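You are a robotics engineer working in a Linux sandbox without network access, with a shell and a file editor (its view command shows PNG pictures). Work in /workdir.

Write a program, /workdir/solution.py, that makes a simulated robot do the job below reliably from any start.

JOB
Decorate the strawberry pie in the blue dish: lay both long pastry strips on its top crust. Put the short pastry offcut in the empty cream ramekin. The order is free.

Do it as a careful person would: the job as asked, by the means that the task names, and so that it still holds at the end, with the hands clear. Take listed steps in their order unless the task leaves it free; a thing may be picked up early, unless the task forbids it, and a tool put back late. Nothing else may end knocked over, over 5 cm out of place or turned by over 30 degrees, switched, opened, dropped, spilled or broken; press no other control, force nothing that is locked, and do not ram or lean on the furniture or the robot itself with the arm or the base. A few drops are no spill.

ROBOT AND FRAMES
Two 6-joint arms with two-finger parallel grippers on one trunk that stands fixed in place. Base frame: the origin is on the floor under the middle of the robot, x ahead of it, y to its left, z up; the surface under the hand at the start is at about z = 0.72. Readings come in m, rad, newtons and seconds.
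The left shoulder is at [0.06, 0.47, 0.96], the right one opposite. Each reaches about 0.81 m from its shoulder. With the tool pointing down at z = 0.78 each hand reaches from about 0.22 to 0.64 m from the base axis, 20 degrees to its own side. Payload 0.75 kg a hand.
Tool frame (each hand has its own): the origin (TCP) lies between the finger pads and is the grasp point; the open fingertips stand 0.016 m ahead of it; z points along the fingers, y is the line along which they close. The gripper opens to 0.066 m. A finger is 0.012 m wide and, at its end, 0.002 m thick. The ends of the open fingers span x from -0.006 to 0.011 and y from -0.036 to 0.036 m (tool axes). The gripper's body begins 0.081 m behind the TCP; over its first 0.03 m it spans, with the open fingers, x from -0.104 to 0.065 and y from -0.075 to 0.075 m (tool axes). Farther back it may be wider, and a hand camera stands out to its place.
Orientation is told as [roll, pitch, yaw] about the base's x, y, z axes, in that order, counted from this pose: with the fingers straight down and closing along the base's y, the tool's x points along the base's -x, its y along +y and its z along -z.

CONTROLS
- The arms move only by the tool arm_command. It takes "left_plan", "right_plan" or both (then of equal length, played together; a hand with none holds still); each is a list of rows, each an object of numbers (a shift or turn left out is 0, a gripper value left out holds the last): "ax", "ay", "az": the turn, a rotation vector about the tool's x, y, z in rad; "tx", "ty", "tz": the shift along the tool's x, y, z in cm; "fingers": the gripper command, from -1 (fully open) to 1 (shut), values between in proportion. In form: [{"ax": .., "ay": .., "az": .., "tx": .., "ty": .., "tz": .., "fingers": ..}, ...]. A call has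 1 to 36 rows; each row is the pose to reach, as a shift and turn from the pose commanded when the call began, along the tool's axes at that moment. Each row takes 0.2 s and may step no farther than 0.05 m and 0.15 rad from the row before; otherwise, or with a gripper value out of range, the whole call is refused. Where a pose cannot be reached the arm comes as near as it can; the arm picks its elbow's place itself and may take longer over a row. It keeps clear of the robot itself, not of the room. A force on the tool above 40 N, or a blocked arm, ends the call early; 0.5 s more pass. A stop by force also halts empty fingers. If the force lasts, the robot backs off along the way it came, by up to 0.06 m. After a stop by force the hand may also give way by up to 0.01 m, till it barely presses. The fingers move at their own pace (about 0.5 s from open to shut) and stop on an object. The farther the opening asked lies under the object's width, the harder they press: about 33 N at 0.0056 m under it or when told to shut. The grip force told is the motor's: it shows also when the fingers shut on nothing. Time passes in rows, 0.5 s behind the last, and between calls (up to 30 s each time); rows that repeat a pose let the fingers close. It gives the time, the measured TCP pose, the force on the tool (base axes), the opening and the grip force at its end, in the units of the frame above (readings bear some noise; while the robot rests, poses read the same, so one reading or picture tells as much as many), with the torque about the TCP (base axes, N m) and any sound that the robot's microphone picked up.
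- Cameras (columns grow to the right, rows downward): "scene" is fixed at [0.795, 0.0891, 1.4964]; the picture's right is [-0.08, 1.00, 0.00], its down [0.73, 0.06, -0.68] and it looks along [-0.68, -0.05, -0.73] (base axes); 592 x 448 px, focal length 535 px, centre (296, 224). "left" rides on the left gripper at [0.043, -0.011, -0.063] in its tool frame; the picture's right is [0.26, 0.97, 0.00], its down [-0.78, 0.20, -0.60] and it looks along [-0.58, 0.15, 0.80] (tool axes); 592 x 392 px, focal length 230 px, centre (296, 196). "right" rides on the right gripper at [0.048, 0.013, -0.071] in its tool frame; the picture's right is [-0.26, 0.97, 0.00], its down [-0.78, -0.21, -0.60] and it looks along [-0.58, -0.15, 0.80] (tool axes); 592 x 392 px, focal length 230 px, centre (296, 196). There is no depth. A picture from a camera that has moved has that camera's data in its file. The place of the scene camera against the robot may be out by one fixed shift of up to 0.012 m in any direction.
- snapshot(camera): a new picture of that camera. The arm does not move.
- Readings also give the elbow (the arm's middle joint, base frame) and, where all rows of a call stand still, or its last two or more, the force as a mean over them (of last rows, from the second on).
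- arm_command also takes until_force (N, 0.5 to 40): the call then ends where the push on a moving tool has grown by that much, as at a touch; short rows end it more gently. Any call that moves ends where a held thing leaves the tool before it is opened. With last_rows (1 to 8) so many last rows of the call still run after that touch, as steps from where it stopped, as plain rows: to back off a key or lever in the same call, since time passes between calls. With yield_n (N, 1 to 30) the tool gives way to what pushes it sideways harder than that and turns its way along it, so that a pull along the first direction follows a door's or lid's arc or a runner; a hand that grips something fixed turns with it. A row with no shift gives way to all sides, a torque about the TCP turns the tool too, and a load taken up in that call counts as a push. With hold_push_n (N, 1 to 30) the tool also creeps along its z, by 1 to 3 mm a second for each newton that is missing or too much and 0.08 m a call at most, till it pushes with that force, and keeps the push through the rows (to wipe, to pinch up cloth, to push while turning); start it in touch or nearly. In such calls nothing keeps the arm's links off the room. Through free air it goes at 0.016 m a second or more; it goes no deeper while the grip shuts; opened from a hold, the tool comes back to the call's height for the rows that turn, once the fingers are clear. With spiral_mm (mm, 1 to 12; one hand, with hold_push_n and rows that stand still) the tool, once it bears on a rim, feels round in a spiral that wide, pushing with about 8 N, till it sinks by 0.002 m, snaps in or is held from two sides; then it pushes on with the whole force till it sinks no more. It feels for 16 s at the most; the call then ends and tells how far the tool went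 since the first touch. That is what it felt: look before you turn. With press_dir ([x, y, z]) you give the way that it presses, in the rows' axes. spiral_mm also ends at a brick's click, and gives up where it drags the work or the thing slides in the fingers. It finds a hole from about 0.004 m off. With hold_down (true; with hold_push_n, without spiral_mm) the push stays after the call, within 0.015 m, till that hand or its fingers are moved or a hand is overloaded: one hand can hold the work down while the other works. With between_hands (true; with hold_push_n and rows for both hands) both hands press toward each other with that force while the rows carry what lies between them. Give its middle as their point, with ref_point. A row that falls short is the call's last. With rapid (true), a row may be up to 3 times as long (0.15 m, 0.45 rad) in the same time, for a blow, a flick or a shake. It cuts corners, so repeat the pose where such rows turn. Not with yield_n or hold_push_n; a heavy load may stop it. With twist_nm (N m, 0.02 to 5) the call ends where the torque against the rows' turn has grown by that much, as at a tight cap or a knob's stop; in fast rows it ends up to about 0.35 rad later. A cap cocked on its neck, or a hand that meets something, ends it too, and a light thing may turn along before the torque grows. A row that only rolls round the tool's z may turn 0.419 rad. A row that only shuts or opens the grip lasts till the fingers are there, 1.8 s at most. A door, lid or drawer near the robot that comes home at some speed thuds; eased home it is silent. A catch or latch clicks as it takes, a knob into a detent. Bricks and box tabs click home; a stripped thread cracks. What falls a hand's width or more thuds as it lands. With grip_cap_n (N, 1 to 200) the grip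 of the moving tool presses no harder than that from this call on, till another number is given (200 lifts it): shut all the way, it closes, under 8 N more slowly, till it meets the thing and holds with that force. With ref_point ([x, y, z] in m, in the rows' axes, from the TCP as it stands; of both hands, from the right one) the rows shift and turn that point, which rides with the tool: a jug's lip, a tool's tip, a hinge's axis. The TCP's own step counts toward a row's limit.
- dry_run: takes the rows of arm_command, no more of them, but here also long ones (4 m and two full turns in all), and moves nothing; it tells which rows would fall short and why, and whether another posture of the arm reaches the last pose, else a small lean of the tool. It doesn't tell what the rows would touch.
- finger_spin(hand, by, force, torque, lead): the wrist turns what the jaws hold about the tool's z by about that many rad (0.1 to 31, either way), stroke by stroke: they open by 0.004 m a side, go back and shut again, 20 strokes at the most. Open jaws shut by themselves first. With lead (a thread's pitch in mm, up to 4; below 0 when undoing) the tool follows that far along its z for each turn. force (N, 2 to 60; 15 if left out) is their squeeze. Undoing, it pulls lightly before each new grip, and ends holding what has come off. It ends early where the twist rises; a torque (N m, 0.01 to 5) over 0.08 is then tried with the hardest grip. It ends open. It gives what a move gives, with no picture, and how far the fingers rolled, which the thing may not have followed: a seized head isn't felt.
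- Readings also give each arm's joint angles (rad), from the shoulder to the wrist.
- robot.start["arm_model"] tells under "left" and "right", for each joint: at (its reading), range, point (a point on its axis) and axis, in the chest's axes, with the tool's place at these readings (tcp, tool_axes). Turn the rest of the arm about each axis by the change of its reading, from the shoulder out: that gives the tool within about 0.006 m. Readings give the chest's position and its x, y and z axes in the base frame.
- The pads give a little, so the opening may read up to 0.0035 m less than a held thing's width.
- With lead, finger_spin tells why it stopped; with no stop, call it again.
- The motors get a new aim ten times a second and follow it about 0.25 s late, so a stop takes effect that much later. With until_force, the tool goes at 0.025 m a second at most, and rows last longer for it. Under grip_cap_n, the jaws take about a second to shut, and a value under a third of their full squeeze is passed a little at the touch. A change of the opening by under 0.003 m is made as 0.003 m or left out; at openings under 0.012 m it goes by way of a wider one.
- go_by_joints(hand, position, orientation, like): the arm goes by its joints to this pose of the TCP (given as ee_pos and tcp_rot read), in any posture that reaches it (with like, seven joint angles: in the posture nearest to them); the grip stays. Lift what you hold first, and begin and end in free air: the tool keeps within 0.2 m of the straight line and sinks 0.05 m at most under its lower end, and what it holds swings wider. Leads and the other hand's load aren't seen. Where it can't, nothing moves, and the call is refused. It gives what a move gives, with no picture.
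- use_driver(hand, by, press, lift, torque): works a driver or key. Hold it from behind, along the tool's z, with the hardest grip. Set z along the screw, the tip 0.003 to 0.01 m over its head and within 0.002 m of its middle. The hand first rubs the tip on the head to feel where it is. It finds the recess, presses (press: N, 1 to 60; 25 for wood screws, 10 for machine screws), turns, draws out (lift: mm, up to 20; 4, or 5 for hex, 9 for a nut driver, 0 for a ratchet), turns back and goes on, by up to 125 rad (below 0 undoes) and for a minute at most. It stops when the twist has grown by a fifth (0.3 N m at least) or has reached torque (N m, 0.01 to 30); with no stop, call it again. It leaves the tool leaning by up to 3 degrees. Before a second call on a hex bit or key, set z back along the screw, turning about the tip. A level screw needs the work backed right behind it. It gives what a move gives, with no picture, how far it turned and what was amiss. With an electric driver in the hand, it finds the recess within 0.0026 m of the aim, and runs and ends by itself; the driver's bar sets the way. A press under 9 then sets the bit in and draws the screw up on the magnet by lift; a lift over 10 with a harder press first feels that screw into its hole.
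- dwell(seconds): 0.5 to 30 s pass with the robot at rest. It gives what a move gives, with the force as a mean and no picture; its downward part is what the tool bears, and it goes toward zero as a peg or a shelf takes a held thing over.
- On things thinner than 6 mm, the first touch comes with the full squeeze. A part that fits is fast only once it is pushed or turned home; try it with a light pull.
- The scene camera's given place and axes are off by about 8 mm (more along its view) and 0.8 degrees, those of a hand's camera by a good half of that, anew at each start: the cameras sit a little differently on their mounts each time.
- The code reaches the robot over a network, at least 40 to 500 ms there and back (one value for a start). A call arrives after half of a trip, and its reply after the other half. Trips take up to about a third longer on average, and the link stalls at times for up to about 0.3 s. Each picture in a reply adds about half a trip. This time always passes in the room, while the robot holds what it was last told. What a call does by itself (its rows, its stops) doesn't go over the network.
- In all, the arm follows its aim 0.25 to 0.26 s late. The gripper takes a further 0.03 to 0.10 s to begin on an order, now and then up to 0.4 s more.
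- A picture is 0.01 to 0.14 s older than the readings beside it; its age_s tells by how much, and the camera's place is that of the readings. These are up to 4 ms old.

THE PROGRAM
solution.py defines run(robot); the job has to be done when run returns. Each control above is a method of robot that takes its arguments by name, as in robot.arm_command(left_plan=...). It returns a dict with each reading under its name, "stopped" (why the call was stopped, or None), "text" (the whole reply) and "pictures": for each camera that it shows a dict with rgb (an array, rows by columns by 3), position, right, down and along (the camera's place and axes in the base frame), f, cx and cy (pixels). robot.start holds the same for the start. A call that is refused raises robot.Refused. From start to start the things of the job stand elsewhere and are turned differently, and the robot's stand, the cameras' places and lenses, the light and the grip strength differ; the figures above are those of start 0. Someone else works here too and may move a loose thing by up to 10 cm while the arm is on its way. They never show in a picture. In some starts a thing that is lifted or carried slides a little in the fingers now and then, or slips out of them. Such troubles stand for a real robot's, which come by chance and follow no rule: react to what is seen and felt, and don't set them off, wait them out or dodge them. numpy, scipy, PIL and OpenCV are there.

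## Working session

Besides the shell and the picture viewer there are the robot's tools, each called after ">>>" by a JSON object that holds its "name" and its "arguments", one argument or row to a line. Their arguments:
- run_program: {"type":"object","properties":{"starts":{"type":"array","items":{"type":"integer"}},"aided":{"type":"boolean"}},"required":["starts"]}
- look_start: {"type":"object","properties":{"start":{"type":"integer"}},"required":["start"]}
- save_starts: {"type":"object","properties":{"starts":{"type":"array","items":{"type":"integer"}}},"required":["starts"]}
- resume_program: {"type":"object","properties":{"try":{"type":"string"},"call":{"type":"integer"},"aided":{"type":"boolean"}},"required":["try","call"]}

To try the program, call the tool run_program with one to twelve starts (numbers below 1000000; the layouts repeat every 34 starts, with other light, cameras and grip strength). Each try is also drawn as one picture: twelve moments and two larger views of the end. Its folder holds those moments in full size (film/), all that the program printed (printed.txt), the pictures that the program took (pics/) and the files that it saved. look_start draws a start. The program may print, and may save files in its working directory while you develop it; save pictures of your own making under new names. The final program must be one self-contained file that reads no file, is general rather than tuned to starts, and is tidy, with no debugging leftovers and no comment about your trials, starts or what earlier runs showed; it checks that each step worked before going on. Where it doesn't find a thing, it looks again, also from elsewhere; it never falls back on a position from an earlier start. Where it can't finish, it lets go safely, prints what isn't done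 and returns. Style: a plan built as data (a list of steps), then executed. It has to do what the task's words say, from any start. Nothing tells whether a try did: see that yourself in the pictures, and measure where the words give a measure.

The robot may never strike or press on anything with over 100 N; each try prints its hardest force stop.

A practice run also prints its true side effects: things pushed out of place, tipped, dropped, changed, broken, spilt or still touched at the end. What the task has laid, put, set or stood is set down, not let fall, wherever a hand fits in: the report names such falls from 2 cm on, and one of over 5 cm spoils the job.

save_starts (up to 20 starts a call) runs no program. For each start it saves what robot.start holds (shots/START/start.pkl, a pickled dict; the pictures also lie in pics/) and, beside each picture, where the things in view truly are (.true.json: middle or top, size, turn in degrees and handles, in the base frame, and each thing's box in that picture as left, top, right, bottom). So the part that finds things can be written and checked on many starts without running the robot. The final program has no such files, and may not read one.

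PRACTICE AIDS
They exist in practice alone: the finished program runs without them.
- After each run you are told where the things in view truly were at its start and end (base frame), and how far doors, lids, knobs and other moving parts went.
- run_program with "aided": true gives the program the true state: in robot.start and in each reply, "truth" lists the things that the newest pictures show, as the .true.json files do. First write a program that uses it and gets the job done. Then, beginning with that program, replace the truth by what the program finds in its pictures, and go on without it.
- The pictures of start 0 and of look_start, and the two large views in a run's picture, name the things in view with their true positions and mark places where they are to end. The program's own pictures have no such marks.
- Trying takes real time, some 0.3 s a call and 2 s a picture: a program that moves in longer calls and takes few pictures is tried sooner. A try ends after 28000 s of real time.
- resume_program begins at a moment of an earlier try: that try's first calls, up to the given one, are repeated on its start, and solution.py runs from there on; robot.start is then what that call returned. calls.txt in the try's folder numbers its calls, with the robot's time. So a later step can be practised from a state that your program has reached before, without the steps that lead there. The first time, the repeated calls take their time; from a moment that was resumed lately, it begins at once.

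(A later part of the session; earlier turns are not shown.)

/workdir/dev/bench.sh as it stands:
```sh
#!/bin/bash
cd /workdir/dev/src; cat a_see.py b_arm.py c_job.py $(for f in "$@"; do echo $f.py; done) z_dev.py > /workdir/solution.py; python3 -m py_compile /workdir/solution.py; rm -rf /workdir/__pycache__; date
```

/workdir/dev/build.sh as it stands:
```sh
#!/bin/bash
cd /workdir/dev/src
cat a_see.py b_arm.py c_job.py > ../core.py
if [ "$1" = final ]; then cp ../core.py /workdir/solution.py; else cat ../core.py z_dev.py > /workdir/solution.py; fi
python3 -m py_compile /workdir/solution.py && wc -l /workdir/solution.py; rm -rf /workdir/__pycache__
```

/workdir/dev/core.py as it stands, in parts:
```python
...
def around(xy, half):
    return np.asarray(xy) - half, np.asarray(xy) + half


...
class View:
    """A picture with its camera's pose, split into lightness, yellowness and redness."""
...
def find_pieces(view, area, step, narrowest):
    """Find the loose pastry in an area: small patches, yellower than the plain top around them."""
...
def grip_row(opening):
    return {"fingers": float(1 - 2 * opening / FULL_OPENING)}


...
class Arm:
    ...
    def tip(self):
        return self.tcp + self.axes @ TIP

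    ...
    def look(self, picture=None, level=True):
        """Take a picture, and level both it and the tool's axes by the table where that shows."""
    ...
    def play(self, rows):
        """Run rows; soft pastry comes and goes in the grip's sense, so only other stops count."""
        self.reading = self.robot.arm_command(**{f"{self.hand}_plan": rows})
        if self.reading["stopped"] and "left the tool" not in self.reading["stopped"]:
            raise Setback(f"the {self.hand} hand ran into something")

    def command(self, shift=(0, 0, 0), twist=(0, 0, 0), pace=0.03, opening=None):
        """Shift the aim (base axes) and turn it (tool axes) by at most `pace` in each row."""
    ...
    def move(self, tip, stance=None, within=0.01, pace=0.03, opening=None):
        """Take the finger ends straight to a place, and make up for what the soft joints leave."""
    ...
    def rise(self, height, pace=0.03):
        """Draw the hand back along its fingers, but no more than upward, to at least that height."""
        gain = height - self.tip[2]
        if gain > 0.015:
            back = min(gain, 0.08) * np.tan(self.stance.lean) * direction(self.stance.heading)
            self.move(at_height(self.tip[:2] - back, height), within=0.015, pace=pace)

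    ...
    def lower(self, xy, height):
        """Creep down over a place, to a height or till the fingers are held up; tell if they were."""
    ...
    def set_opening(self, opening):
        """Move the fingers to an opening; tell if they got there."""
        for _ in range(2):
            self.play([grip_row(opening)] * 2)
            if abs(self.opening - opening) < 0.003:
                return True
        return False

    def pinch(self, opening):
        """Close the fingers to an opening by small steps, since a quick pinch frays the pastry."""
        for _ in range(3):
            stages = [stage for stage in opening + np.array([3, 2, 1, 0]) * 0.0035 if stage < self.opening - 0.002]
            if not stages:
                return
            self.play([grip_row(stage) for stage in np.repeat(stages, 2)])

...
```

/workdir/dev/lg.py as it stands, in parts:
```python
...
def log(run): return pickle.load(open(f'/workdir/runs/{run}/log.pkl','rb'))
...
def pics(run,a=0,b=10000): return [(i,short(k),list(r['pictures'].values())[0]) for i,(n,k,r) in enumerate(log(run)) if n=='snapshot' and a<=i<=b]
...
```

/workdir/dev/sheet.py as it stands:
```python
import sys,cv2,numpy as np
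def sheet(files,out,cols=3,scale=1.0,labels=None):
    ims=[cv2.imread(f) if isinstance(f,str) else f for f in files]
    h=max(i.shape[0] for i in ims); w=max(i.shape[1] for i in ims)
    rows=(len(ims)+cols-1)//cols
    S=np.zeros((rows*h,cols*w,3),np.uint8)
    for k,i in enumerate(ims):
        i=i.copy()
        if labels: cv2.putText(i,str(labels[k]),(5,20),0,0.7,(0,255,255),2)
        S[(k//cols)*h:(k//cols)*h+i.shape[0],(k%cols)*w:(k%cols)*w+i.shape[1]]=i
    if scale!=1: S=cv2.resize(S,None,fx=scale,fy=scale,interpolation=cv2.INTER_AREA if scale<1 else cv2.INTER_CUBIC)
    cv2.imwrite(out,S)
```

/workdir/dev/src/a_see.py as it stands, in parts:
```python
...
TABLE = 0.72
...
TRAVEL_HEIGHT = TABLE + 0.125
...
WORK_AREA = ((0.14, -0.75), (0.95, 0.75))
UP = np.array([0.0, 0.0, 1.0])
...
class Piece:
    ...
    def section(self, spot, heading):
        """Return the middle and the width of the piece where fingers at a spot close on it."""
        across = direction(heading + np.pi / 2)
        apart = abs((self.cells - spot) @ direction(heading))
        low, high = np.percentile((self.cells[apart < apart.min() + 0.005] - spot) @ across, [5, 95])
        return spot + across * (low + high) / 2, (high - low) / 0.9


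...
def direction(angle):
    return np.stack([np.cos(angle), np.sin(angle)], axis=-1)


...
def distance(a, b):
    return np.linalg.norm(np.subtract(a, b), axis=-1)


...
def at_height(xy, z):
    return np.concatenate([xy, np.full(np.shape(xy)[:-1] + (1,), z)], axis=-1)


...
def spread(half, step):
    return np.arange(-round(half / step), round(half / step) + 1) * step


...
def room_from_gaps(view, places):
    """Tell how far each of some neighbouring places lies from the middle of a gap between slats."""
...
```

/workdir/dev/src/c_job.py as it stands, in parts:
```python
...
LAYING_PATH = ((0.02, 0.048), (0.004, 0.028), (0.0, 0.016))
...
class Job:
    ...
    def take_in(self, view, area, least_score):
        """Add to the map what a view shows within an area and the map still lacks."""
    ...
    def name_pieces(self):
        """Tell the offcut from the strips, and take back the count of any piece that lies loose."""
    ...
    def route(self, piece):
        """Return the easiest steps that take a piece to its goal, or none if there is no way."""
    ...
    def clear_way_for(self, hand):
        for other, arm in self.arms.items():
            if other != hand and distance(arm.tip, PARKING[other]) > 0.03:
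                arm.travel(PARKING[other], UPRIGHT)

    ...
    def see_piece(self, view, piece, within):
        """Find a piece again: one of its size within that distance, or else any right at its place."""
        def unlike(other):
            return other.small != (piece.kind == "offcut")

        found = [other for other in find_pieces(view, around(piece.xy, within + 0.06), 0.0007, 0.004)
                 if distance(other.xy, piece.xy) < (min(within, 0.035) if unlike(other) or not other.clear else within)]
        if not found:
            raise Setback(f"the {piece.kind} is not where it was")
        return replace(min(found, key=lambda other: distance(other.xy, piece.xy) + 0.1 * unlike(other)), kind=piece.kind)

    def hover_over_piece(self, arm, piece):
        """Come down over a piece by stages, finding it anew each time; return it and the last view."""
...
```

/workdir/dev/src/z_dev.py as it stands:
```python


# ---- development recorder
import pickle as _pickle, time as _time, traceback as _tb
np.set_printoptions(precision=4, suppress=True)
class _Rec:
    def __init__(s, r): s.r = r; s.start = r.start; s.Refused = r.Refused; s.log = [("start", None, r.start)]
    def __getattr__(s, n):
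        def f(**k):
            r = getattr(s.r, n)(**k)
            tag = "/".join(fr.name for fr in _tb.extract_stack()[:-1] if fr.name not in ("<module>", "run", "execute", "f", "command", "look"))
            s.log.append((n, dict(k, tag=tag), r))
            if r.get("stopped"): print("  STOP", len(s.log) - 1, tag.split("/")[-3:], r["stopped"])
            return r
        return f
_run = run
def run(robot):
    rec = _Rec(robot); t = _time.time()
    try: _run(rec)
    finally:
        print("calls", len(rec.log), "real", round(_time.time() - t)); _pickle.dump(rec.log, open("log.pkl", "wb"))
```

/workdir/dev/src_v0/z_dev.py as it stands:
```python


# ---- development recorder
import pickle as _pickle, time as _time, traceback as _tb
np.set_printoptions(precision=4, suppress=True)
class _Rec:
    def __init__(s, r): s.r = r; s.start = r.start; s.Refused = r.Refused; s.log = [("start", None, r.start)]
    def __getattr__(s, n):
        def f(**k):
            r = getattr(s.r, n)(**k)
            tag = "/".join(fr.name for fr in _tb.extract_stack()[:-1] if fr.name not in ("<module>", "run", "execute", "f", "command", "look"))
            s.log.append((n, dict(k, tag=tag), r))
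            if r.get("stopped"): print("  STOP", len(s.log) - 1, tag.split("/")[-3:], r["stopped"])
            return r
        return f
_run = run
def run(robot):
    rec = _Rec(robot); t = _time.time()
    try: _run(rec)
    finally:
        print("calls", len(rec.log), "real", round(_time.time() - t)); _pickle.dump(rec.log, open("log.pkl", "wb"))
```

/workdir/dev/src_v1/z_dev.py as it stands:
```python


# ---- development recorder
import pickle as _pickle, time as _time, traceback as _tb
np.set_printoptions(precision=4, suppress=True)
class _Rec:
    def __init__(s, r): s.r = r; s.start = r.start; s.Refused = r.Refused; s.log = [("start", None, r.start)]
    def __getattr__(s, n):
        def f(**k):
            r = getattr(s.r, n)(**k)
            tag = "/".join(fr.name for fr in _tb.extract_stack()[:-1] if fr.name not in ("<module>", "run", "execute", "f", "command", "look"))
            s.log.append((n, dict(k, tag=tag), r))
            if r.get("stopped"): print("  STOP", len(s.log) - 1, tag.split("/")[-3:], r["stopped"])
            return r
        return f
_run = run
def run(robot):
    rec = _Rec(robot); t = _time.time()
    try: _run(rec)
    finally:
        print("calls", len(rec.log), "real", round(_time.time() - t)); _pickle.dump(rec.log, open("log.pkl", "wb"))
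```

```bash
cd /workdir; cat > dev/src/bn.py <<'E'


class Bench(Job):
    def state(s, arm, kind):
        r = s.robot.snapshot(camera=arm.hand)
        T = [t for t in r["truth"] if t["name"] == "pastry " + kind]
        if not T: return None
        t = min(T, key=lambda t: distance(t["centre"][:2], arm.tip[:2])); c = np.array(t["corners"])
        return dict(c=np.array(t["centre"]), top=t["top_z"], L=distance(c[:, None], c).max(), tip=arm.tip, w=arm.opening, t=arm.reading["time"])
    def touch(s, arm, piece, off=0.005, unload=0.008):
        piece, view = s.hover_over_piece(arm, piece)
        ahead = direction(arm.stance.heading); offsets = spread(0.016, 0.001)
        gap = offsets[room_from_gaps(view, piece.xy + offsets[:, None] * ahead).argmin()]
        offset = -np.copysign(off, gap)
        spot = piece.xy + (offset + 0.005 * np.sin(arm.stance.lean)) * ahead
        arm.move(at_height(spot, TABLE + 0.016), within=0.005, pace=0.015)
        spot, width = s.see_piece(arm.look(level=False), piece, 0.02).section(spot, arm.stance.heading)
        arm.lower(spot, TABLE - 0.012)
        if unload: arm.command(unload * UP)
        return piece, spot, width, offset
def run(robot):
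    job = Bench(robot); job.take_in(job.scene, WORK_AREA, 0.45); job.name_pieces(); job.out = []
    job.rng = np.random.default_rng(int(abs(robot.start["left_ee_pos"][0]) * 1e4) + SEED)
    far = max(job.loose, key=lambda p: p.xy[0] * (p.kind == "strip"))
    for piece in job.loose:
        name = "o" if piece.kind == "offcut" else "B" if piece is far else "A"
        if name not in NAMES: continue
        hand = job.route(piece)[0].hand; arm = job.arms[hand]
        try:
            job.clear_way_for(hand); trial(job, arm, piece, name)
        except Setback as e: print("##", name, "SETBACK", e)
        arm.rise(TRAVEL_HEIGHT)
    _pickle.dump(job.out, open("out.pkl", "wb"))
E
cat > dev/src/w2.py <<'E'

SEED = 1; NAMES = "oAB"
def trial(job, arm, piece, name):
    piece, spot, width, offset = job.touch(arm, piece, 0.003 * (name != "o"))
    txt = f"## {name} W{width*1000:.1f}"
    for squeeze in (0.001, 0.0025, 0.004, 0.0055):
        w = width - squeeze; z = arm.tip[2]
        arm.play([grip_row(w + 0.0035)] * 2 + [grip_row(w)] * 2)
        for _ in range(8):
            arm.command(0.008 * UP, pace=0.004)
            if arm.tip[2] > z + 0.012: break
        s = job.state(arm, piece.kind); txt += f" | w{s['w']*1000:.1f} up{(s['tip'][2]-z)*1000:.0f} top{s['top']*1000-720:.0f} c{s['c'][2]*1000-720:.0f}"
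        if s["top"] > 0.7315:
            arm.command(0.05 * UP, pace=0.008); arm.play([{}] * 20); s = job.state(arm, piece.kind); txt += f" >> top{s['top']*1000-720:.0f} c{s['c'][2]*1000-720:.0f}"
            break
        arm.set_opening(0.024)
        try: spot, _ = job.see_piece(arm.look(level=False), piece, 0.02).section(spot, arm.stance.heading)
        except Setback: pass
        arm.lower(spot, TABLE - 0.012); arm.command(0.008 * UP)
    print(txt); arm.set_opening(0.05)
E
dev/bench.sh bn w2
```

```text
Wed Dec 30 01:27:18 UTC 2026
```

>>> {"name": "run_program", "arguments": {
  "starts": [1,2],
  "aided": true
}}

```text
start 1: the program ran to its end; ended at 145 s after 109 calls; force stops 0; side effects: none; picture: runs/018_start1/film.png
truly, at the start (base frame, m): pastry offcut middle [0.379, -0.07, 0.722]; ramekin middle [0.327, -0.271, 0.743], turned -156.0 degrees; pastry strip middle [0.349, 0.028, 0.722]; strawberry pie middle [0.372, 0.337, 0.753]; pastry strip middle [0.449, 0.035, 0.722]; pie dish middle [0.372, 0.334, 0.751], turned 0.0 degrees; baking sheet middle [0.39, 0.33, 0.729], turned 0.0 degrees
truly, at the end (base frame, m): pastry offcut middle [0.369, -0.075, 0.722]; ramekin middle [0.327, -0.271, 0.743], turned -156.0 degrees; pastry strip middle [0.349, 0.028, 0.722]; strawberry pie middle [0.372, 0.337, 0.753]; pastry strip middle [0.439, 0.038, 0.723]; pie dish middle [0.372, 0.334, 0.751], turned 0.0 degrees; baking sheet middle [0.39, 0.33, 0.729], turned 0.0 degrees
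## o W15.3 | w13.9 up14 top14 c7 >> top4 c2
## B W16.9 | w15.8 up13 top5 c2 | w13.9 up16 top5 c2 | w12.9 up14 top7 c2 | w11.9 up13 top19 c8 >> top8 c3
## A SETBACK the strip is not where it was
calls 110 real 197

start 2: the program ran to its end; ended at 149 s after 105 calls; force stops 0; side effects: none; picture: runs/018_start2/film.png
truly, at the start (base frame, m): pastry offcut middle [0.379, -0.07, 0.722]; ramekin middle [0.354, -0.291, 0.743], turned -179.0 degrees; pastry strip middle [0.349, 0.028, 0.722]; strawberry pie middle [0.372, 0.337, 0.753]; pastry strip middle [0.449, 0.035, 0.722]; pie dish middle [0.372, 0.334, 0.751], turned 0.0 degrees; baking sheet middle [0.39, 0.33, 0.729], turned 0.0 degrees
truly, at the end (base frame, m): pastry offcut middle [0.377, -0.062, 0.722]; ramekin middle [0.354, -0.291, 0.743], turned -179.0 degrees; pastry strip middle [0.362, 0.03, 0.724]; strawberry pie middle [0.372, 0.337, 0.753]; pastry strip middle [0.444, 0.038, 0.723]; pie dish middle [0.372, 0.334, 0.751], turned 0.0 degrees; baking sheet middle [0.39, 0.33, 0.729], turned 0.0 degrees
## o W15.4 | w14.3 up14 top15 c7 >> top65 c22
## B W16.3 | w15.6 up19 top5 c2 | w13.6 up19 top20 c4 >> top10 c3
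## A W13.4 | w12.6 up14 top20 c9 >> top69 c50
calls 106 real 227
```

```bash
cd /workdir; cat > dev/sp.py <<'E'
import sys,glob; sys.path.insert(0,'dev')
from lg import *
# sp.py RUN starts filter ncols : crops of the pictures whose tag holds the filter, a row per trial
ims=[];L=[];N=int(sys.argv[4]); sc=float(sys.argv[5]) if len(sys.argv)>5 else 0.85
for spec in sys.argv[2].split(','):
    s,_,which=spec.partition(':'); groups=[]; P=pics(f'{sys.argv[1]}_start{s}')
    for j,(i,t,p) in enumerate(P):
        if t.endswith('touch') or t.endswith('pick_up'): groups.append([])
        if groups and any(f in t for f in sys.argv[3].split(',')): groups[-1].append((i,t,p))
    for g,row in enumerate(groups):
        if which and str(g) not in which: continue
        for i,t,p in row[:N]:
            im=p['rgb'][50:250,196:396,::-1].astype(float); im=np.clip(im*230/np.percentile(im,97),0,255); im=(255*(im/255)**0.8).astype(np.uint8); ims.append(im); L.append(f'{s}:{i}')
        while len(ims)%N: ims.append(np.zeros_like(ims[-1])); L.append('')
sheet(ims,'dev/view/a.png',N,sc,L)
E
python3 dev/sp.py 018 1,2 touch,state 6 1.1; python3 dev/lg.py 018_start1 calls 100 110 | cut -c1-150
```

```text
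100 trial/play l 3 [-1.2 -0.4 -7.9] t 130.4 [0.4332, 0.033, 0.7513] F [11.8, -13.0, -9.1] 0.0119 
101 snap
102 trial/play l 7 [ -7.5  -2.2 -49.4] t 133.2 [0.4312, 0.0349, 0.7991] F [0.8, -0.5, -7.3] 0.0119 
103 trial/play l 20 [0 0 0] t 138.1 [0.432, 0.0341, 0.8018] F [6.8, -7.2, -7.0] 0.0119 
104 snap
105 set_opening/play l 2 [0 0 0] t 140.0 [0.4324, 0.0345, 0.8023] F [8.0, -8.6, -6.0] 0.0498 
106 move/play l 2 [  1.   -3.1 -59.7] t 141.4 [0.4334, 0.0416, 0.8638] F [14.2, -15.3, -3.8] 0.0498 
107 move/play l 3 [-11.1 -69.4   5.7] t 142.8 [0.3646, 0.0335, 0.8621] F [15.6, -19.5, -4.5] 0.0257 
108 move/play l 1 [ 0.9 -1.  16. ] t 143.9 [0.3642, 0.0332, 0.8561] F [9.5, -12.6, 0.8] 0.0257 
109 snap
```

View /workdir/dev/view/a.png

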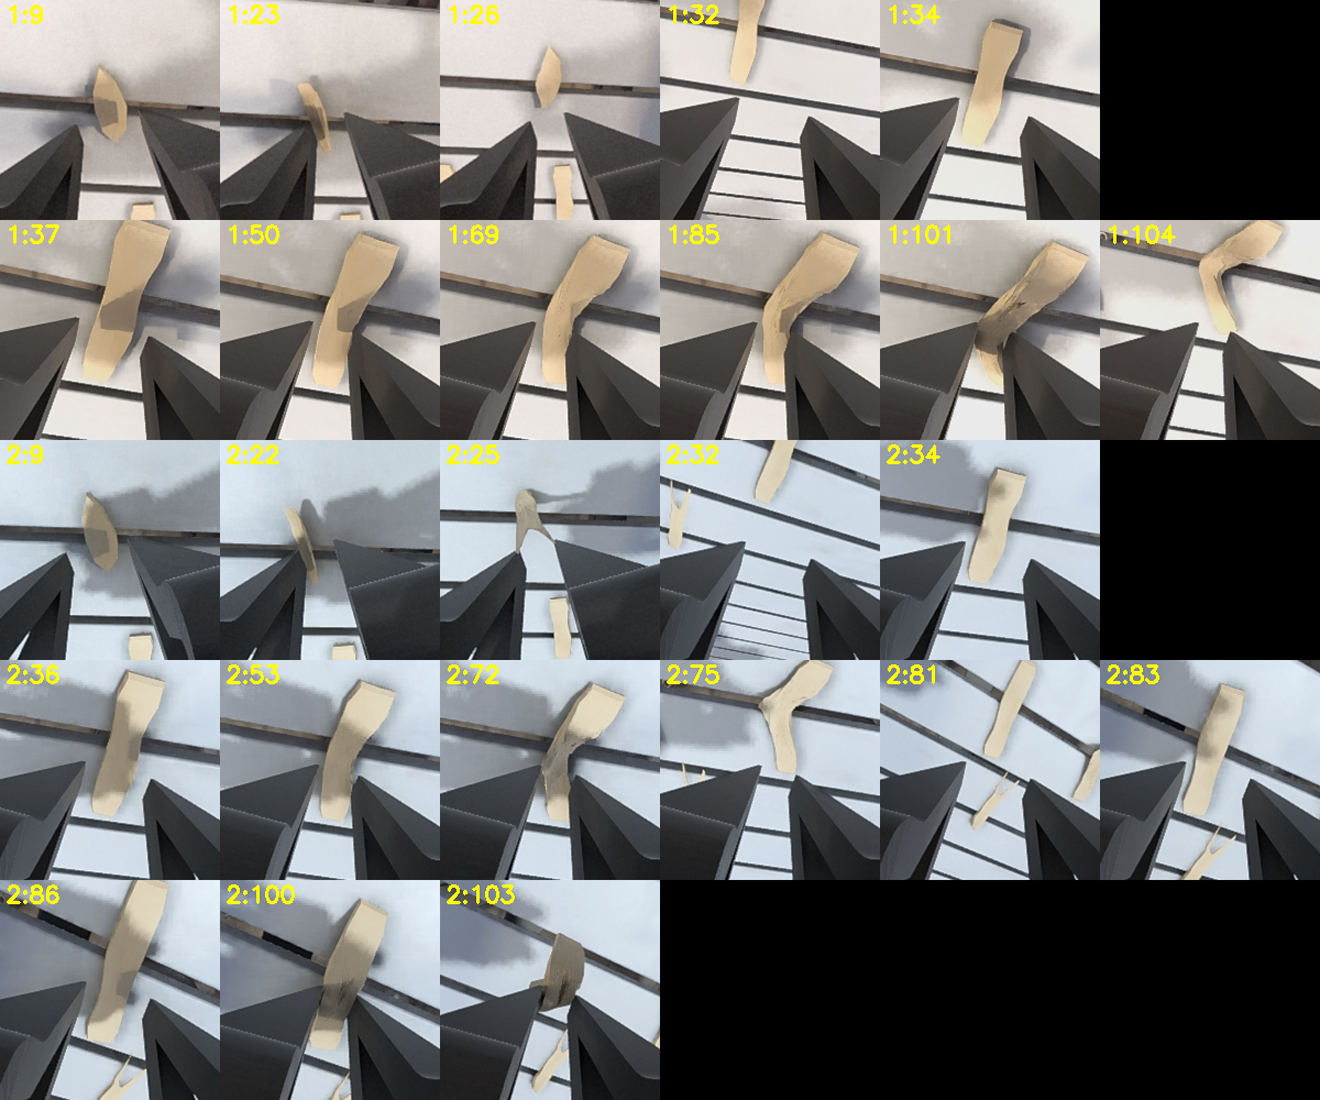

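```bash
cd /workdir; cat > dev/src/w3.py <<'E'

def run(robot):
    def go(ws, **k):
        r = robot.arm_command(left_plan=[grip_row(w) for w in ws], **k); return r["time"], r["left_gripper_width"] * 1000
    for cap in (200, 7, 3, 1):
        out = []
        for a, b in ((0.066, 0.006), (0.026, 0.006), (0.026, 0.006), (0.026, 0.011)):
            t0, _ = go([a, a], grip_cap_n=cap); t1, w = go([b]); t2, w2 = go([b]); t3, w3 = go([a]); out.append(f"{a*1000:.0f}>{b*1000:.0f}: {t1-t0:.1f}s {w:.1f} ({t2-t1:.1f}s {w2:.1f}) open {t3-t2:.1f}s {w3:.1f}")
        print(cap, *out, sep=" | ")
    go([0.026], grip_cap_n=200)
    for name, seq in (("lin1", np.arange(0.025, 0.0055, -0.001)), ("st3.5", np.repeat(0.006 + np.array([3, 2, 1, 0]) * 0.0035, 2))):
        out = []
        for _ in range(4): t0, _ = go([0.026] * 2); t1, w = go(seq); out.append(f"{t1-t0:.1f}s {w:.1f}")
        print(name, *out, sep=" | ")
E
dev/bench.sh w3
```

```text
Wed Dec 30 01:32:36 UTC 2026
```

>>> {"name": "run_program", "arguments": {
  "starts": [21,24],
  "aided": true
}}

```text
start 21: the program ran to its end; ended at 147 s after 81 calls; force stops 0; side effects: none; picture: runs/019_start21/film.png
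truly, at the start (base frame, m): pastry offcut middle [0.379, -0.07, 0.722]; ramekin middle [0.352, -0.236, 0.743], turned -68.0 degrees; pastry strip middle [0.349, 0.028, 0.722]; strawberry pie middle [0.372, 0.337, 0.753]; pastry strip middle [0.449, 0.035, 0.722]; pie dish middle [0.372, 0.334, 0.751], turned 0.0 degrees; baking sheet middle [0.39, 0.33, 0.729], turned 0.0 degrees
truly, at the end (base frame, m): pastry offcut middle [0.379, -0.07, 0.722]; ramekin middle [0.352, -0.236, 0.743], turned -68.0 degrees; pastry strip middle [0.349, 0.028, 0.722]; strawberry pie middle [0.372, 0.337, 0.753]; pastry strip middle [0.449, 0.035, 0.722]; pie dish middle [0.372, 0.334, 0.751], turned 0.0 degrees; baking sheet middle [0.39, 0.33, 0.729], turned 0.0 degrees
200 | 66>6: 1.3s 6.2 (1.0s 6.2) open 1.4s 65.5 | 26>6: 1.2s 5.0 (0.9s 5.0) open 1.2s 25.9 | 26>6: 1.2s 6.0 (0.9s 6.0) open 1.2s 26.2 | 26>11: 1.2s 11.0 (0.9s 11.0) open 1.2s 26.2
7 | 66>6: 4.7s 11.0 (1.0s 6.5) open 1.4s 66.0 | 26>6: 1.9s 8.2 (1.0s 5.5) open 1.2s 25.7 | 26>6: 1.9s 5.3 (1.0s 5.3) open 1.2s 26.4 | 26>11: 1.7s 11.5 (1.0s 11.5) open 1.2s 26.4
3 | 66>6: 5.2s 6.5 (1.1s 6.5) open 1.3s 65.5 | 26>6: 2.0s 6.0 (1.0s 6.0) open 1.1s 25.9 | 26>6: 2.5s 5.5 (0.9s 5.5) open 1.2s 25.7 | 26>11: 1.8s 9.4 (0.9s 11.3) open 1.2s 26.2
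1 | 66>6: 5.1s 6.5 (1.0s 6.5) open 1.4s 65.8 | 26>6: 2.5s 5.5 (1.0s 5.5) open 1.2s 26.4 | 26>6: 2.2s 4.8 (1.0s 4.8) open 1.2s 25.9 | 26>11: 1.7s 9.6 (1.6s 10.8) open 1.2s 25.9
lin1 | 5.0s 7.7 | 4.9s 6.7 | 5.6s 7.0 | 5.9s 5.5
st3.5 | 2.9s 5.0 | 3.0s 5.8 | 3.1s 5.0 | 3.2s 6.0
calls 82 real 114

start 24: the program ran to its end; ended at 138 s after 81 calls; force stops 0; side effects: none; picture: runs/019_start24/film.png
truly, at the start (base frame, m): pastry offcut middle [0.379, -0.07, 0.722]; ramekin middle [0.256, -0.161, 0.743], turned -23.0 degrees; pastry strip middle [0.349, 0.028, 0.722]; strawberry pie middle [0.372, 0.337, 0.753]; pastry strip middle [0.449, 0.035, 0.722]; pie dish middle [0.372, 0.334, 0.751], turned 0.0 degrees; baking sheet middle [0.39, 0.33, 0.729], turned 0.0 degrees
truly, at the end (base frame, m): pastry offcut middle [0.379, -0.07, 0.722]; ramekin middle [0.256, -0.161, 0.743], turned -23.0 degrees; pastry strip middle [0.349, 0.028, 0.722]; strawberry pie middle [0.372, 0.337, 0.753]; pastry strip middle [0.449, 0.035, 0.722]; pie dish middle [0.372, 0.334, 0.751], turned 0.0 degrees; baking sheet middle [0.39, 0.33, 0.729], turned 0.0 degrees
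200 | 66>6: 1.2s 5.3 (0.9s 5.3) open 1.2s 66.0 | 26>6: 1.5s 6.0 (0.8s 6.0) open 1.1s 26.0 | 26>6: 1.0s 6.0 (0.9s 6.0) open 1.1s 26.0 | 26>11: 1.1s 10.9 (1.0s 10.9) open 1.1s 26.0
7 | 66>6: 4.7s 6.0 (0.9s 6.0) open 1.4s 65.8 | 26>6: 1.8s 7.6 (0.9s 7.6) open 1.0s 25.6 | 26>6: 2.4s 5.1 (0.8s 5.1) open 1.1s 26.1 | 26>11: 1.6s 11.1 (0.9s 11.1) open 1.1s 26.1
3 | 66>6: 5.0s 6.1 (0.8s 6.1) open 1.3s 66.0 | 26>6: 2.6s 6.0 (0.8s 6.0) open 1.1s 26.0 | 26>6: 2.6s 6.0 (0.8s 6.0) open 1.1s 26.0 | 26>11: 1.6s 10.0 (1.4s 10.9) open 1.0s 26.0
1 | 66>6: 4.7s 5.8 (0.9s 5.8) open 1.3s 65.8 | 26>6: 2.4s 6.3 (0.8s 6.3) open 1.3s 26.2 | 26>6: 2.1s 4.6 (0.8s 4.6) open 1.3s 25.6 | 26>11: 1.6s 9.2 (1.4s 11.2) open 1.1s 26.2
lin1 | 4.7s 5.8 | 4.9s 7.2 | 5.4s 6.7 | 4.8s 7.0
st3.5 | 3.1s 6.5 | 2.9s 6.0 | 2.9s 6.0 | 3.0s 6.0
calls 82 real 107
```

```bash
cd /workdir; dev/build.sh >/dev/null; python3 - <<'E'
import sys; sys.path.insert(0,'dev')
from lg import *
from core import *
G=log('018_start1'); p=G[109][2]['pictures']['left']; v=View(p)
for nar in (0.004,0.007):
    print([(q.xy.round(3),round(q.area*1e6),q.clear) for q in find_pieces(v,around((0.35,0.03),0.2),0.0007,nar)])
y=np.clip((v.yellow-np.median(v.yellow))*600+100,0,255).astype(np.uint8)
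cv2.imwrite('dev/view/a.png',np.hstack([p['rgb'][...,::-1],cv2.cvtColor(y,cv2.COLOR_GRAY2BGR)]))
E
```

```text
[(array([ 0.367, -0.073]), 487, np.True_)]
[(array([0.345, 0.033]), 1147, np.True_), (array([ 0.367, -0.073]), 484, np.True_)]
```

View /workdir/dev/view/a.png

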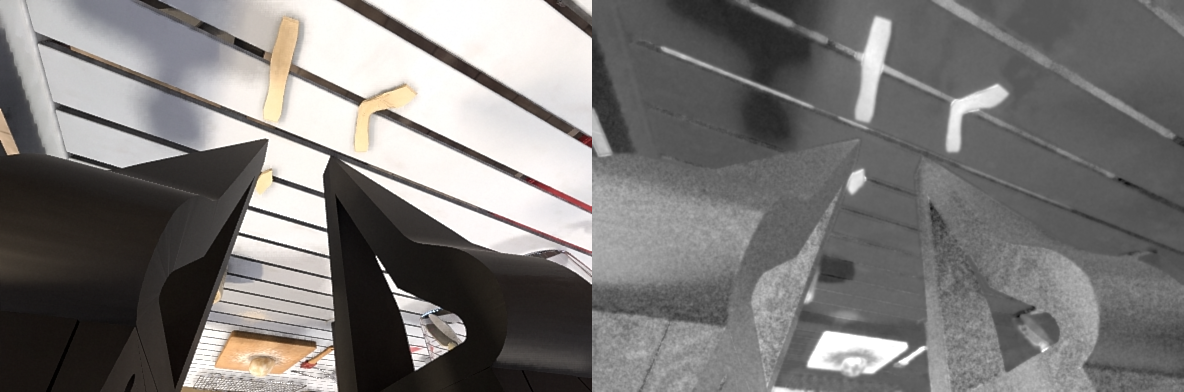

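```bash
cd /workdir; sed -i 's/0.0007, 0.004)/0.0007, 0.007)/' dev/src/c_job.py; cat >> dev/src/bn.py <<'E'


def close(arm, w, style):
    if style == "fast":
        for _ in range(2):
            if arm.opening > w + 0.002: arm.play([grip_row(w)] * 2)
    else: arm.pinch(w)
def cycle(job, arm, piece, name, P):
    """One pinch, carry, lay on the table and release, with the true state at each stage."""
    piece, spot, width, offset = job.touch(arm, piece, P.get("off", 0.005) * (name != "o"), P.get("unload", 0.008))
    w = P["w"] if P["w"] > 0 else width + P["w"]
    close(arm, w, P["close"]); z = arm.tip[2]; ahead = direction(arm.stance.heading); across = direction(arm.stance.heading + np.pi / 2)
    R = dict(P, name=name, hand=arm.hand[0], W=width, got=arm.opening, lean=np.degrees(arm.stance.lean), miss=(arm.tip[:2] - spot) @ across); job.out.append(R)
    held = lambda s: s is not None and s["top"] > s["tip"][2] - 0.008 and s["c"][2] > s["tip"][2] - 0.035
    arm.command(0.06 * UP, pace=P.get("lift", 0.01)); arm.command(0.045 * UP, pace=0.02)
    R["s1"] = s = job.state(arm, piece.kind); R["res"] = "miss"
    if held(s):
        side = 0.12 * across * np.sign(-across[0])
        arm.command(np.r_[side, 0], pace=0.025); arm.command(np.r_[-side, 0], pace=0.025); arm.play([{}] * 10)
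        R["s2"] = s = job.state(arm, piece.kind); R["res"] = "slip"
        if held(s):
            spot = spot + P.get("shift", 0.0) * ahead
            path = P.get("path", LAYING_PATH) if offset else [(0, 0.02)]
            for back, height in path: arm.command(at_height(spot - np.sign(offset) * back * ahead, z + height) - arm.tip, pace=0.008)
            arm.lower(spot, z + P["drop"]); R["s3"] = a = job.state(arm, piece.kind)
            release(job, arm, piece, name, P, R, spot, z)
    arm.set_opening(0.05)
    print("##", name, R["hand"], *[f"{k}={v}" for k, v in P.items() if k in SHOW], f"W{width*1000:.1f} w{R['got']*1000:.1f} l{R['lean']:.0f}", R["res"], R.get("txt", ""))
def hanging(s): return s is not None and s["top"] > s["tip"][2] - 0.008
def release(job, arm, piece, name, P, R, spot, z):
    across = direction(arm.stance.heading + np.pi / 2)
    arm.set_opening(0.032 if name == "o" else 0.05); R["s4"] = b = job.state(arm, piece.kind)
    arm.move(at_height(spot, z + 0.035), pace=0.01); R["s5"] = s = job.state(arm, piece.kind)
    R["drag"] = (b["c"] - R["s3"]["c"])[:2] @ across; R["res"] = "stuck" if hanging(s) else "ok"
    R["txt"] = f"drag{R['drag']*1000:.0f} L{s['L']*1000:.0f} top{s['top']*1000-720:.0f}"
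    if hanging(s):
        for k in range(3):
            arm.play([{}] * 22); s = job.state(arm, piece.kind)
            if not hanging(s): R["res"] = f"stuck{5*k+5}"; break
E
cat > dev/src/w4.py <<'E'

SEED = 2; NAMES = "oAB"; SHOW = ("w", "drop")
def trial(job, arm, piece, name):
    c = job.rng.choice
    cycle(job, arm, piece, name, dict(w=float(c([-0.003, 0.0053])), close="fast", drop=float(c([0.002, 0.008]))))
E
dev/bench.sh bn w4
```

```text
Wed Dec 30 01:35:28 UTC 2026
```

>>> {"name": "run_program", "arguments": {
  "starts": [0,1,2,3,5,7,9,11,20,21,23,24],
  "aided": true
}}

```text
start 0: the program ran to its end; ended at 155 s after 121 calls; force stops 0; side effects: none; picture: runs/020_start0/film.png
truly, at the start (base frame, m): pastry offcut middle [0.379, -0.07, 0.722]; ramekin middle [0.255, -0.263, 0.743], turned -52.0 degrees; pastry strip middle [0.349, 0.028, 0.722]; strawberry pie middle [0.372, 0.337, 0.753]; pastry strip middle [0.449, 0.035, 0.722]; pie dish middle [0.372, 0.334, 0.751], turned 0.0 degrees; baking sheet middle [0.39, 0.33, 0.729], turned 0.0 degrees
truly, at the end (base frame, m): pastry offcut middle [0.222, -0.35, 0.723]; ramekin middle [0.255, -0.263, 0.743], turned -52.0 degrees; pastry strip middle [0.35, 0.029, 0.725]; strawberry pie middle [0.372, 0.337, 0.753]; pastry strip middle [0.449, 0.032, 0.723]; pie dish middle [0.372, 0.334, 0.751], turned 0.0 degrees; baking sheet middle [0.39, 0.33, 0.729], turned 0.0 degrees
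  STOP 17 ['cycle', 'close', 'play'] stopped in row 1 (right hand): the held thing left the tool; the commanded pose is now the measured one
## o r w=0.0053 drop=0.008 W14.5 w4.2 l3 stuck drag14 L40 top38
## B l w=0.0053 drop=0.008 W16.5 w5.3 l9 ok drag-1 L63 top12
## A l w=-0.003 drop=0.002 W13.8 w10.9 l3 ok drag-0 L58 top13
calls 122 real 488

start 1: the program ran to its end; ended at 133 s after 99 calls; force stops 0; side effects: none; picture: runs/020_start1/film.png
truly, at the start (base frame, m): pastry offcut middle [0.379, -0.07, 0.722]; ramekin middle [0.327, -0.271, 0.743], turned -156.0 degrees; pastry strip middle [0.349, 0.028, 0.722]; strawberry pie middle [0.372, 0.337, 0.753]; pastry strip middle [0.449, 0.035, 0.722]; pie dish middle [0.372, 0.334, 0.751], turned 0.0 degrees; baking sheet middle [0.39, 0.33, 0.729], turned 0.0 degrees
truly, at the end (base frame, m): pastry offcut middle [0.374, -0.076, 0.722]; ramekin middle [0.327, -0.271, 0.743], turned -156.0 degrees; pastry strip middle [0.349, 0.029, 0.724]; strawberry pie middle [0.372, 0.337, 0.753]; pastry strip middle [0.447, 0.026, 0.722]; pie dish middle [0.372, 0.334, 0.751], turned 0.0 degrees; baking sheet middle [0.39, 0.33, 0.729], turned 0.0 degrees
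## o r w=-0.003 drop=0.008 W15.2 w12.2 l3 ok drag5 L35 top4
## B l w=-0.003 drop=0.002 W16.9 w13.9 l9 miss 
## A l w=-0.003 drop=0.002 W12.9 w9.9 l3 ok drag0 L56 top14
calls 100 real 308

start 2: the program ran to its end; ended at 119 s after 87 calls; force stops 0; side effects: none; picture: runs/020_start2/film.png
truly, at the start (base frame, m): pastry offcut middle [0.379, -0.07, 0.722]; ramekin middle [0.354, -0.291, 0.743], turned -179.0 degrees; pastry strip middle [0.349, 0.028, 0.722]; strawberry pie middle [0.372, 0.337, 0.753]; pastry strip middle [0.449, 0.035, 0.722]; pie dish middle [0.372, 0.334, 0.751], turned 0.0 degrees; baking sheet middle [0.39, 0.33, 0.729], turned 0.0 degrees
truly, at the end (base frame, m): pastry offcut middle [0.397, -0.088, 0.725]; ramekin middle [0.354, -0.291, 0.743], turned -179.0 degrees; pastry strip middle [0.339, 0.039, 0.723]; strawberry pie middle [0.372, 0.337, 0.753]; pastry strip middle [0.417, 0.034, 0.722]; pie dish middle [0.372, 0.334, 0.751], turned 0.0 degrees; baking sheet middle [0.39, 0.33, 0.729], turned 0.0 degrees
## o r w=-0.003 drop=0.008 W15.1 w12.2 l3 ok drag-8 L36 top15
## B l w=-0.003 drop=0.008 W16.4 w14.6 l9 miss 
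## A l w=0.0053 drop=0.002 W13.2 w5.8 l3 miss 
calls 88 real 278

start 3: the program ran to its end; ended at 115 s after 90 calls; force stops 0; side effects: none; picture: runs/020_start3/film.png
truly, at the start (base frame, m): pastry offcut middle [0.379, -0.07, 0.722]; ramekin middle [0.28, -0.134, 0.743], turned 69.0 degrees; pastry strip middle [0.349, 0.028, 0.722]; strawberry pie middle [0.372, 0.337, 0.753]; pastry strip middle [0.449, 0.035, 0.722]; pie dish middle [0.372, 0.334, 0.751], turned 0.0 degrees; baking sheet middle [0.39, 0.33, 0.729], turned 0.0 degrees
truly, at the end (base frame, m): pastry offcut middle [0.374, -0.062, 0.723]; ramekin middle [0.28, -0.134, 0.743], turned 69.0 degrees; pastry strip middle [0.351, 0.03, 0.725]; strawberry pie middle [0.372, 0.337, 0.753]; pastry strip middle [0.425, 0.036, 0.724]; pie dish middle [0.372, 0.334, 0.751], turned 0.0 degrees; baking sheet middle [0.39, 0.33, 0.729], turned 0.0 degrees
## o r w=0.0053 drop=0.008 W13.9 w4.7 l0 miss 
## B l w=0.0053 drop=0.008 W16.4 w5.8 l9 slip 
## A l w=0.0053 drop=0.002 W13.0 w4.7 l3 ok drag1 L60 top13
calls 91 real 356

start 5: the program ran to its end; ended at 150 s after 119 calls; force stops 0; side effects: offcut is still touched; picture: runs/020_start5/film.png
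truly, at the start (base frame, m): pastry offcut middle [0.379, -0.02, 0.722]; ramekin middle [0.329, -0.122, 0.743], turned -89.0 degrees; pastry strip middle [0.349, 0.078, 0.722]; strawberry pie middle [0.372, 0.387, 0.753]; pastry strip middle [0.449, 0.085, 0.722]; pie dish middle [0.372, 0.384, 0.751], turned 0.0 degrees; baking sheet middle [0.39, 0.38, 0.729], turned 0.0 degrees
truly, at the end (base frame, m): pastry offcut middle [0.269, -0.425, 0.968]; ramekin middle [0.329, -0.122, 0.743], turned -89.0 degrees; pastry strip middle [0.35, 0.079, 0.725]; strawberry pie middle [0.372, 0.387, 0.753]; pastry strip middle [0.451, 0.082, 0.723]; pie dish middle [0.372, 0.384, 0.751], turned 0.0 degrees; baking sheet middle [0.39, 0.38, 0.729], turned 0.0 degrees; pastry board middle [0.55, -0.62, 0.728], turned -88.0 degrees
## o r w=0.0053 drop=0.008 W13.6 w5.9 l0 stuck drag-14 L47 top38
## B l w=0.0053 drop=0.008 W16.5 w5.2 l3 ok drag0 L68 top11
## A l w=-0.003 drop=0.002 W13.6 w11.0 l3 ok drag1 L57 top15
calls 120 real 605

start 7: the program ran to its end; ended at 115 s after 103 calls; force stops 0; side effects: none; picture: runs/020_start7/film.png
truly, at the start (base frame, m): pastry offcut middle [0.379, -0.07, 0.722]; ramekin middle [0.258, -0.24, 0.743], turned 50.0 degrees; pastry strip middle [0.349, 0.028, 0.722]; strawberry pie middle [0.372, 0.337, 0.753]; pastry strip middle [0.449, 0.035, 0.722]; pie dish middle [0.372, 0.334, 0.751], turned 0.0 degrees; baking sheet middle [0.39, 0.33, 0.729], turned 0.0 degrees
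truly, at the end (base frame, m): pastry offcut middle [0.313, -0.351, 0.723]; ramekin middle [0.258, -0.24, 0.743], turned 50.0 degrees; pastry strip middle [0.35, 0.029, 0.726]; strawberry pie middle [0.372, 0.337, 0.753]; pastry strip middle [0.448, 0.036, 0.722]; pie dish middle [0.372, 0.334, 0.751], turned 0.0 degrees; baking sheet middle [0.39, 0.33, 0.729], turned 0.0 degrees
## o r w=0.0053 drop=0.008 W15.1 w3.7 l3 stuck drag-2 L69 top53
## B l w=-0.003 drop=0.008 W17.1 w14.0 l9 miss 
## A l w=-0.003 drop=0.008 W13.6 w10.3 l3 ok drag0 L57 top16
calls 104 real 323

start 9: the program ran to its end; ended at 91 s after 81 calls; force stops 0; side effects: none; picture: runs/020_start9/film.png
truly, at the start (base frame, m): pastry offcut middle [0.379, -0.07, 0.722]; ramekin middle [0.275, -0.206, 0.743], turned -97.0 degrees; pastry strip middle [0.349, 0.028, 0.722]; strawberry pie middle [0.372, 0.337, 0.753]; pastry strip middle [0.449, 0.035, 0.722]; pie dish middle [0.372, 0.334, 0.751], turned 0.0 degrees; baking sheet middle [0.39, 0.33, 0.729], turned 0.0 degrees
truly, at the end (base frame, m): pastry offcut middle [0.358, -0.087, 0.722]; ramekin middle [0.275, -0.206, 0.743], turned -97.0 degrees; pastry strip middle [0.349, 0.025, 0.722]; strawberry pie middle [0.372, 0.337, 0.753]; pastry strip middle [0.456, 0.036, 0.722]; pie dish middle [0.372, 0.334, 0.751], turned 0.0 degrees; baking sheet middle [0.39, 0.33, 0.729], turned 0.0 degrees
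## o r w=-0.003 drop=0.008 W14.0 w11.2 l3 stuck5 drag8 L40 top35
## B l w=-0.003 drop=0.002 W17.7 w13.2 l9 miss 
## A l w=0.0053 drop=0.008 W13.6 w6.2 l3 miss 
calls 82 real 254

start 11: the program ran to its end; ended at 70 s after 71 calls; force stops 0; side effects: none; picture: runs/020_start11/film.png
truly, at the start (base frame, m): pastry offcut middle [0.379, -0.07, 0.722]; ramekin middle [0.256, -0.147, 0.743], turned -174.0 degrees; pastry strip middle [0.349, 0.028, 0.722]; strawberry pie middle [0.372, 0.337, 0.753]; pastry strip middle [0.449, 0.035, 0.722]; pie dish middle [0.372, 0.334, 0.751], turned 0.0 degrees; baking sheet middle [0.39, 0.33, 0.729], turned 0.0 degrees
truly, at the end (base frame, m): pastry offcut middle [0.335, -0.082, 0.723]; ramekin middle [0.256, -0.147, 0.743], turned -174.0 degrees; pastry strip middle [0.347, 0.034, 0.722]; strawberry pie middle [0.372, 0.337, 0.753]; pastry strip middle [0.449, 0.036, 0.722]; pie dish middle [0.372, 0.334, 0.751], turned 0.0 degrees; baking sheet middle [0.39, 0.33, 0.729], turned 0.0 degrees
## o r w=0.0053 drop=0.002 W14.5 w5.8 l3 miss 
## B l w=-0.003 drop=0.008 W16.3 w14.2 l9 miss 
## A l w=-0.003 drop=0.008 W12.9 w10.1 l3 miss 
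calls 72 real 136

start 20: the program ran to its end; ended at 130 s after 113 calls; force stops 0; side effects: none; picture: runs/020_start20/film.png
truly, at the start (base frame, m): pastry offcut middle [0.379, -0.07, 0.722]; ramekin middle [0.286, -0.161, 0.743], turned -35.0 degrees; pastry strip middle [0.349, 0.028, 0.722]; strawberry pie middle [0.372, 0.337, 0.753]; pastry strip middle [0.449, 0.035, 0.722]; pie dish middle [0.372, 0.334, 0.751], turned 0.0 degrees; baking sheet middle [0.39, 0.33, 0.729], turned 0.0 degrees
truly, at the end (base frame, m): pastry offcut middle [0.389, -0.073, 0.722]; ramekin middle [0.286, -0.161, 0.743], turned -35.0 degrees; pastry strip middle [0.349, 0.029, 0.726]; strawberry pie middle [0.372, 0.337, 0.753]; pastry strip middle [0.45, 0.028, 0.724]; pie dish middle [0.372, 0.334, 0.751], turned 0.0 degrees; baking sheet middle [0.39, 0.33, 0.729], turned 0.0 degrees
## o r w=-0.003 drop=0.008 W15.0 w12.3 l0 ok drag-9 L35 top4
  STOP 55 ['trial', 'cycle', 'play'] stopped in row 4 (left hand): the held thing left the tool; the commanded pose is now the measured one
## B l w=-0.003 drop=0.008 W16.8 w14.1 l9 ok drag0 L50 top12
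## A l w=0.0053 drop=0.008 W13.2 w5.1 l3 ok drag-0 L62 top15
calls 114 real 355

start 21: the program ran to its end; ended at 127 s after 95 calls; force stops 0; side effects: none; picture: runs/020_start21/film.png
truly, at the start (base frame, m): pastry offcut middle [0.379, -0.07, 0.722]; ramekin middle [0.352, -0.236, 0.743], turned -68.0 degrees; pastry strip middle [0.349, 0.028, 0.722]; strawberry pie middle [0.372, 0.337, 0.753]; pastry strip middle [0.449, 0.035, 0.722]; pie dish middle [0.372, 0.334, 0.751], turned 0.0 degrees; baking sheet middle [0.39, 0.33, 0.729], turned 0.0 degrees
truly, at the end (base frame, m): pastry offcut middle [0.348, -0.092, 0.723]; ramekin middle [0.352, -0.236, 0.743], turned -68.0 degrees; pastry strip middle [0.349, 0.027, 0.724]; strawberry pie middle [0.372, 0.337, 0.753]; pastry strip middle [0.465, 0.031, 0.724]; baking sheet middle [0.39, 0.33, 0.729], turned 0.0 degrees; pie dish middle [0.372, 0.334, 0.751], turned 0.0 degrees; glass measuring jug middle [0.8, -0.05, 0.779], turned -90.0 degrees; spatula middle [0.803, -0.234, 0.827], turned -164.0 degrees
## o r w=0.0053 drop=0.008 W14.6 w5.5 l0 slip 
## A l w=-0.003 drop=0.008 W13.7 w11.0 l3 ok drag-1 L63 top13
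  STOP 74 ['cycle', 'close', 'play'] stopped in row 1 (left hand): the held thing left the tool; the commanded pose is now the measured one
## B l w=0.0053 drop=0.008 W17.1 w4.1 l9 ok drag10 L70 top17
calls 96 real 340

start 23: the program ran to its end; ended at 89 s after 82 calls; force stops 0; side effects: none; picture: runs/020_start23/film.png
truly, at the start (base frame, m): pastry offcut middle [0.379, -0.07, 0.722]; ramekin middle [0.325, -0.147, 0.743], turned 121.0 degrees; pastry strip middle [0.349, 0.028, 0.722]; strawberry pie middle [0.372, 0.337, 0.753]; pastry strip middle [0.449, 0.035, 0.722]; pie dish middle [0.372, 0.334, 0.751], turned 0.0 degrees; baking sheet middle [0.39, 0.33, 0.729], turned 0.0 degrees
truly, at the end (base frame, m): pastry offcut middle [0.378, -0.07, 0.722]; ramekin middle [0.325, -0.147, 0.743], turned 121.0 degrees; pastry strip middle [0.348, 0.031, 0.723]; strawberry pie middle [0.372, 0.337, 0.753]; pastry strip middle [0.436, 0.036, 0.723]; pie dish middle [0.372, 0.334, 0.751], turned 0.0 degrees; baking sheet middle [0.39, 0.33, 0.729], turned 0.0 degrees
## o r w=-0.003 drop=0.002 W14.8 w11.9 l0 ok drag0 L35 top4
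## B l w=0.0053 drop=0.002 W17.1 w5.3 l9 miss 
## A l w=0.0053 drop=0.002 W13.6 w5.9 l3 miss 
calls 83 real 242

start 24: the program ran to its end; ended at 135 s after 98 calls; force stops 0; side effects: strip is still touched; offcut is still touched; picture: runs/020_start24/film.png
truly, at the start (base frame, m): pastry offcut middle [0.379, -0.07, 0.722]; ramekin middle [0.256, -0.161, 0.743], turned -23.0 degrees; pastry strip middle [0.349, 0.028, 0.722]; strawberry pie middle [0.372, 0.337, 0.753]; pastry strip middle [0.449, 0.035, 0.722]; pie dish middle [0.372, 0.334, 0.751], turned 0.0 degrees; baking sheet middle [0.39, 0.33, 0.729], turned 0.0 degrees
truly, at the end (base frame, m): pastry offcut middle [0.274, -0.374, 0.971]; ramekin middle [0.256, -0.161, 0.743], turned -23.0 degrees; pastry strip middle [0.349, 0.028, 0.722]; strawberry pie middle [0.372, 0.337, 0.753]; pastry strip middle [0.357, 0.058, 0.829]; pie dish middle [0.372, 0.334, 0.751], turned 0.0 degrees; baking sheet middle [0.39, 0.33, 0.729], turned 0.0 degrees
## o r w=0.0053 drop=0.002 W14.1 w5.6 l3 stuck drag13 L34 top48
  STOP 62 ['cycle', 'close', 'play'] stopped in row 1 (left hand): the held thing left the tool; the commanded pose is now the measured one
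## B l w=0.0053 drop=0.002 W16.8 w4.0 l9 stuck drag18 L49 top45
## A SETBACK the strip is not where it was
calls 99 real 452
```

```bash
cd /workdir; sed -i "s/if t.endswith('touch') or t.endswith('pick_up')/if t in('cycle\/touch','trial\/touch') or t.endswith('pick_up')/; s/if groups and any(f in t for/if groups and 'hover_over_piece' not in t and any(f in t for/" dev/sp.py; python3 dev/sp.py 020 1:02,2:0,9:0,20:01,21:1 touch,state 6 0.95; cp dev/view/a.png dev/view/b.png;  python3 dev/sp.py 020 1:1,2:1,7:1,9:1,11:12 touch,state 2 1; python3 -c "
import cv2,numpy as np
a=cv2.imread('dev/view/a.png');b=cv2.imread('dev/view/b.png'); a=cv2.resize(a,None,fx=0.95,fy=0.95); h=max(len(a),len(b)); P=lambda x:cv2.copyMakeBorder(x,0,h-len(x),0,10,0)
cv2.imwrite('dev/view/a.png',np.hstack([P(b),P(a)]))"
```

```text
(no output)
```

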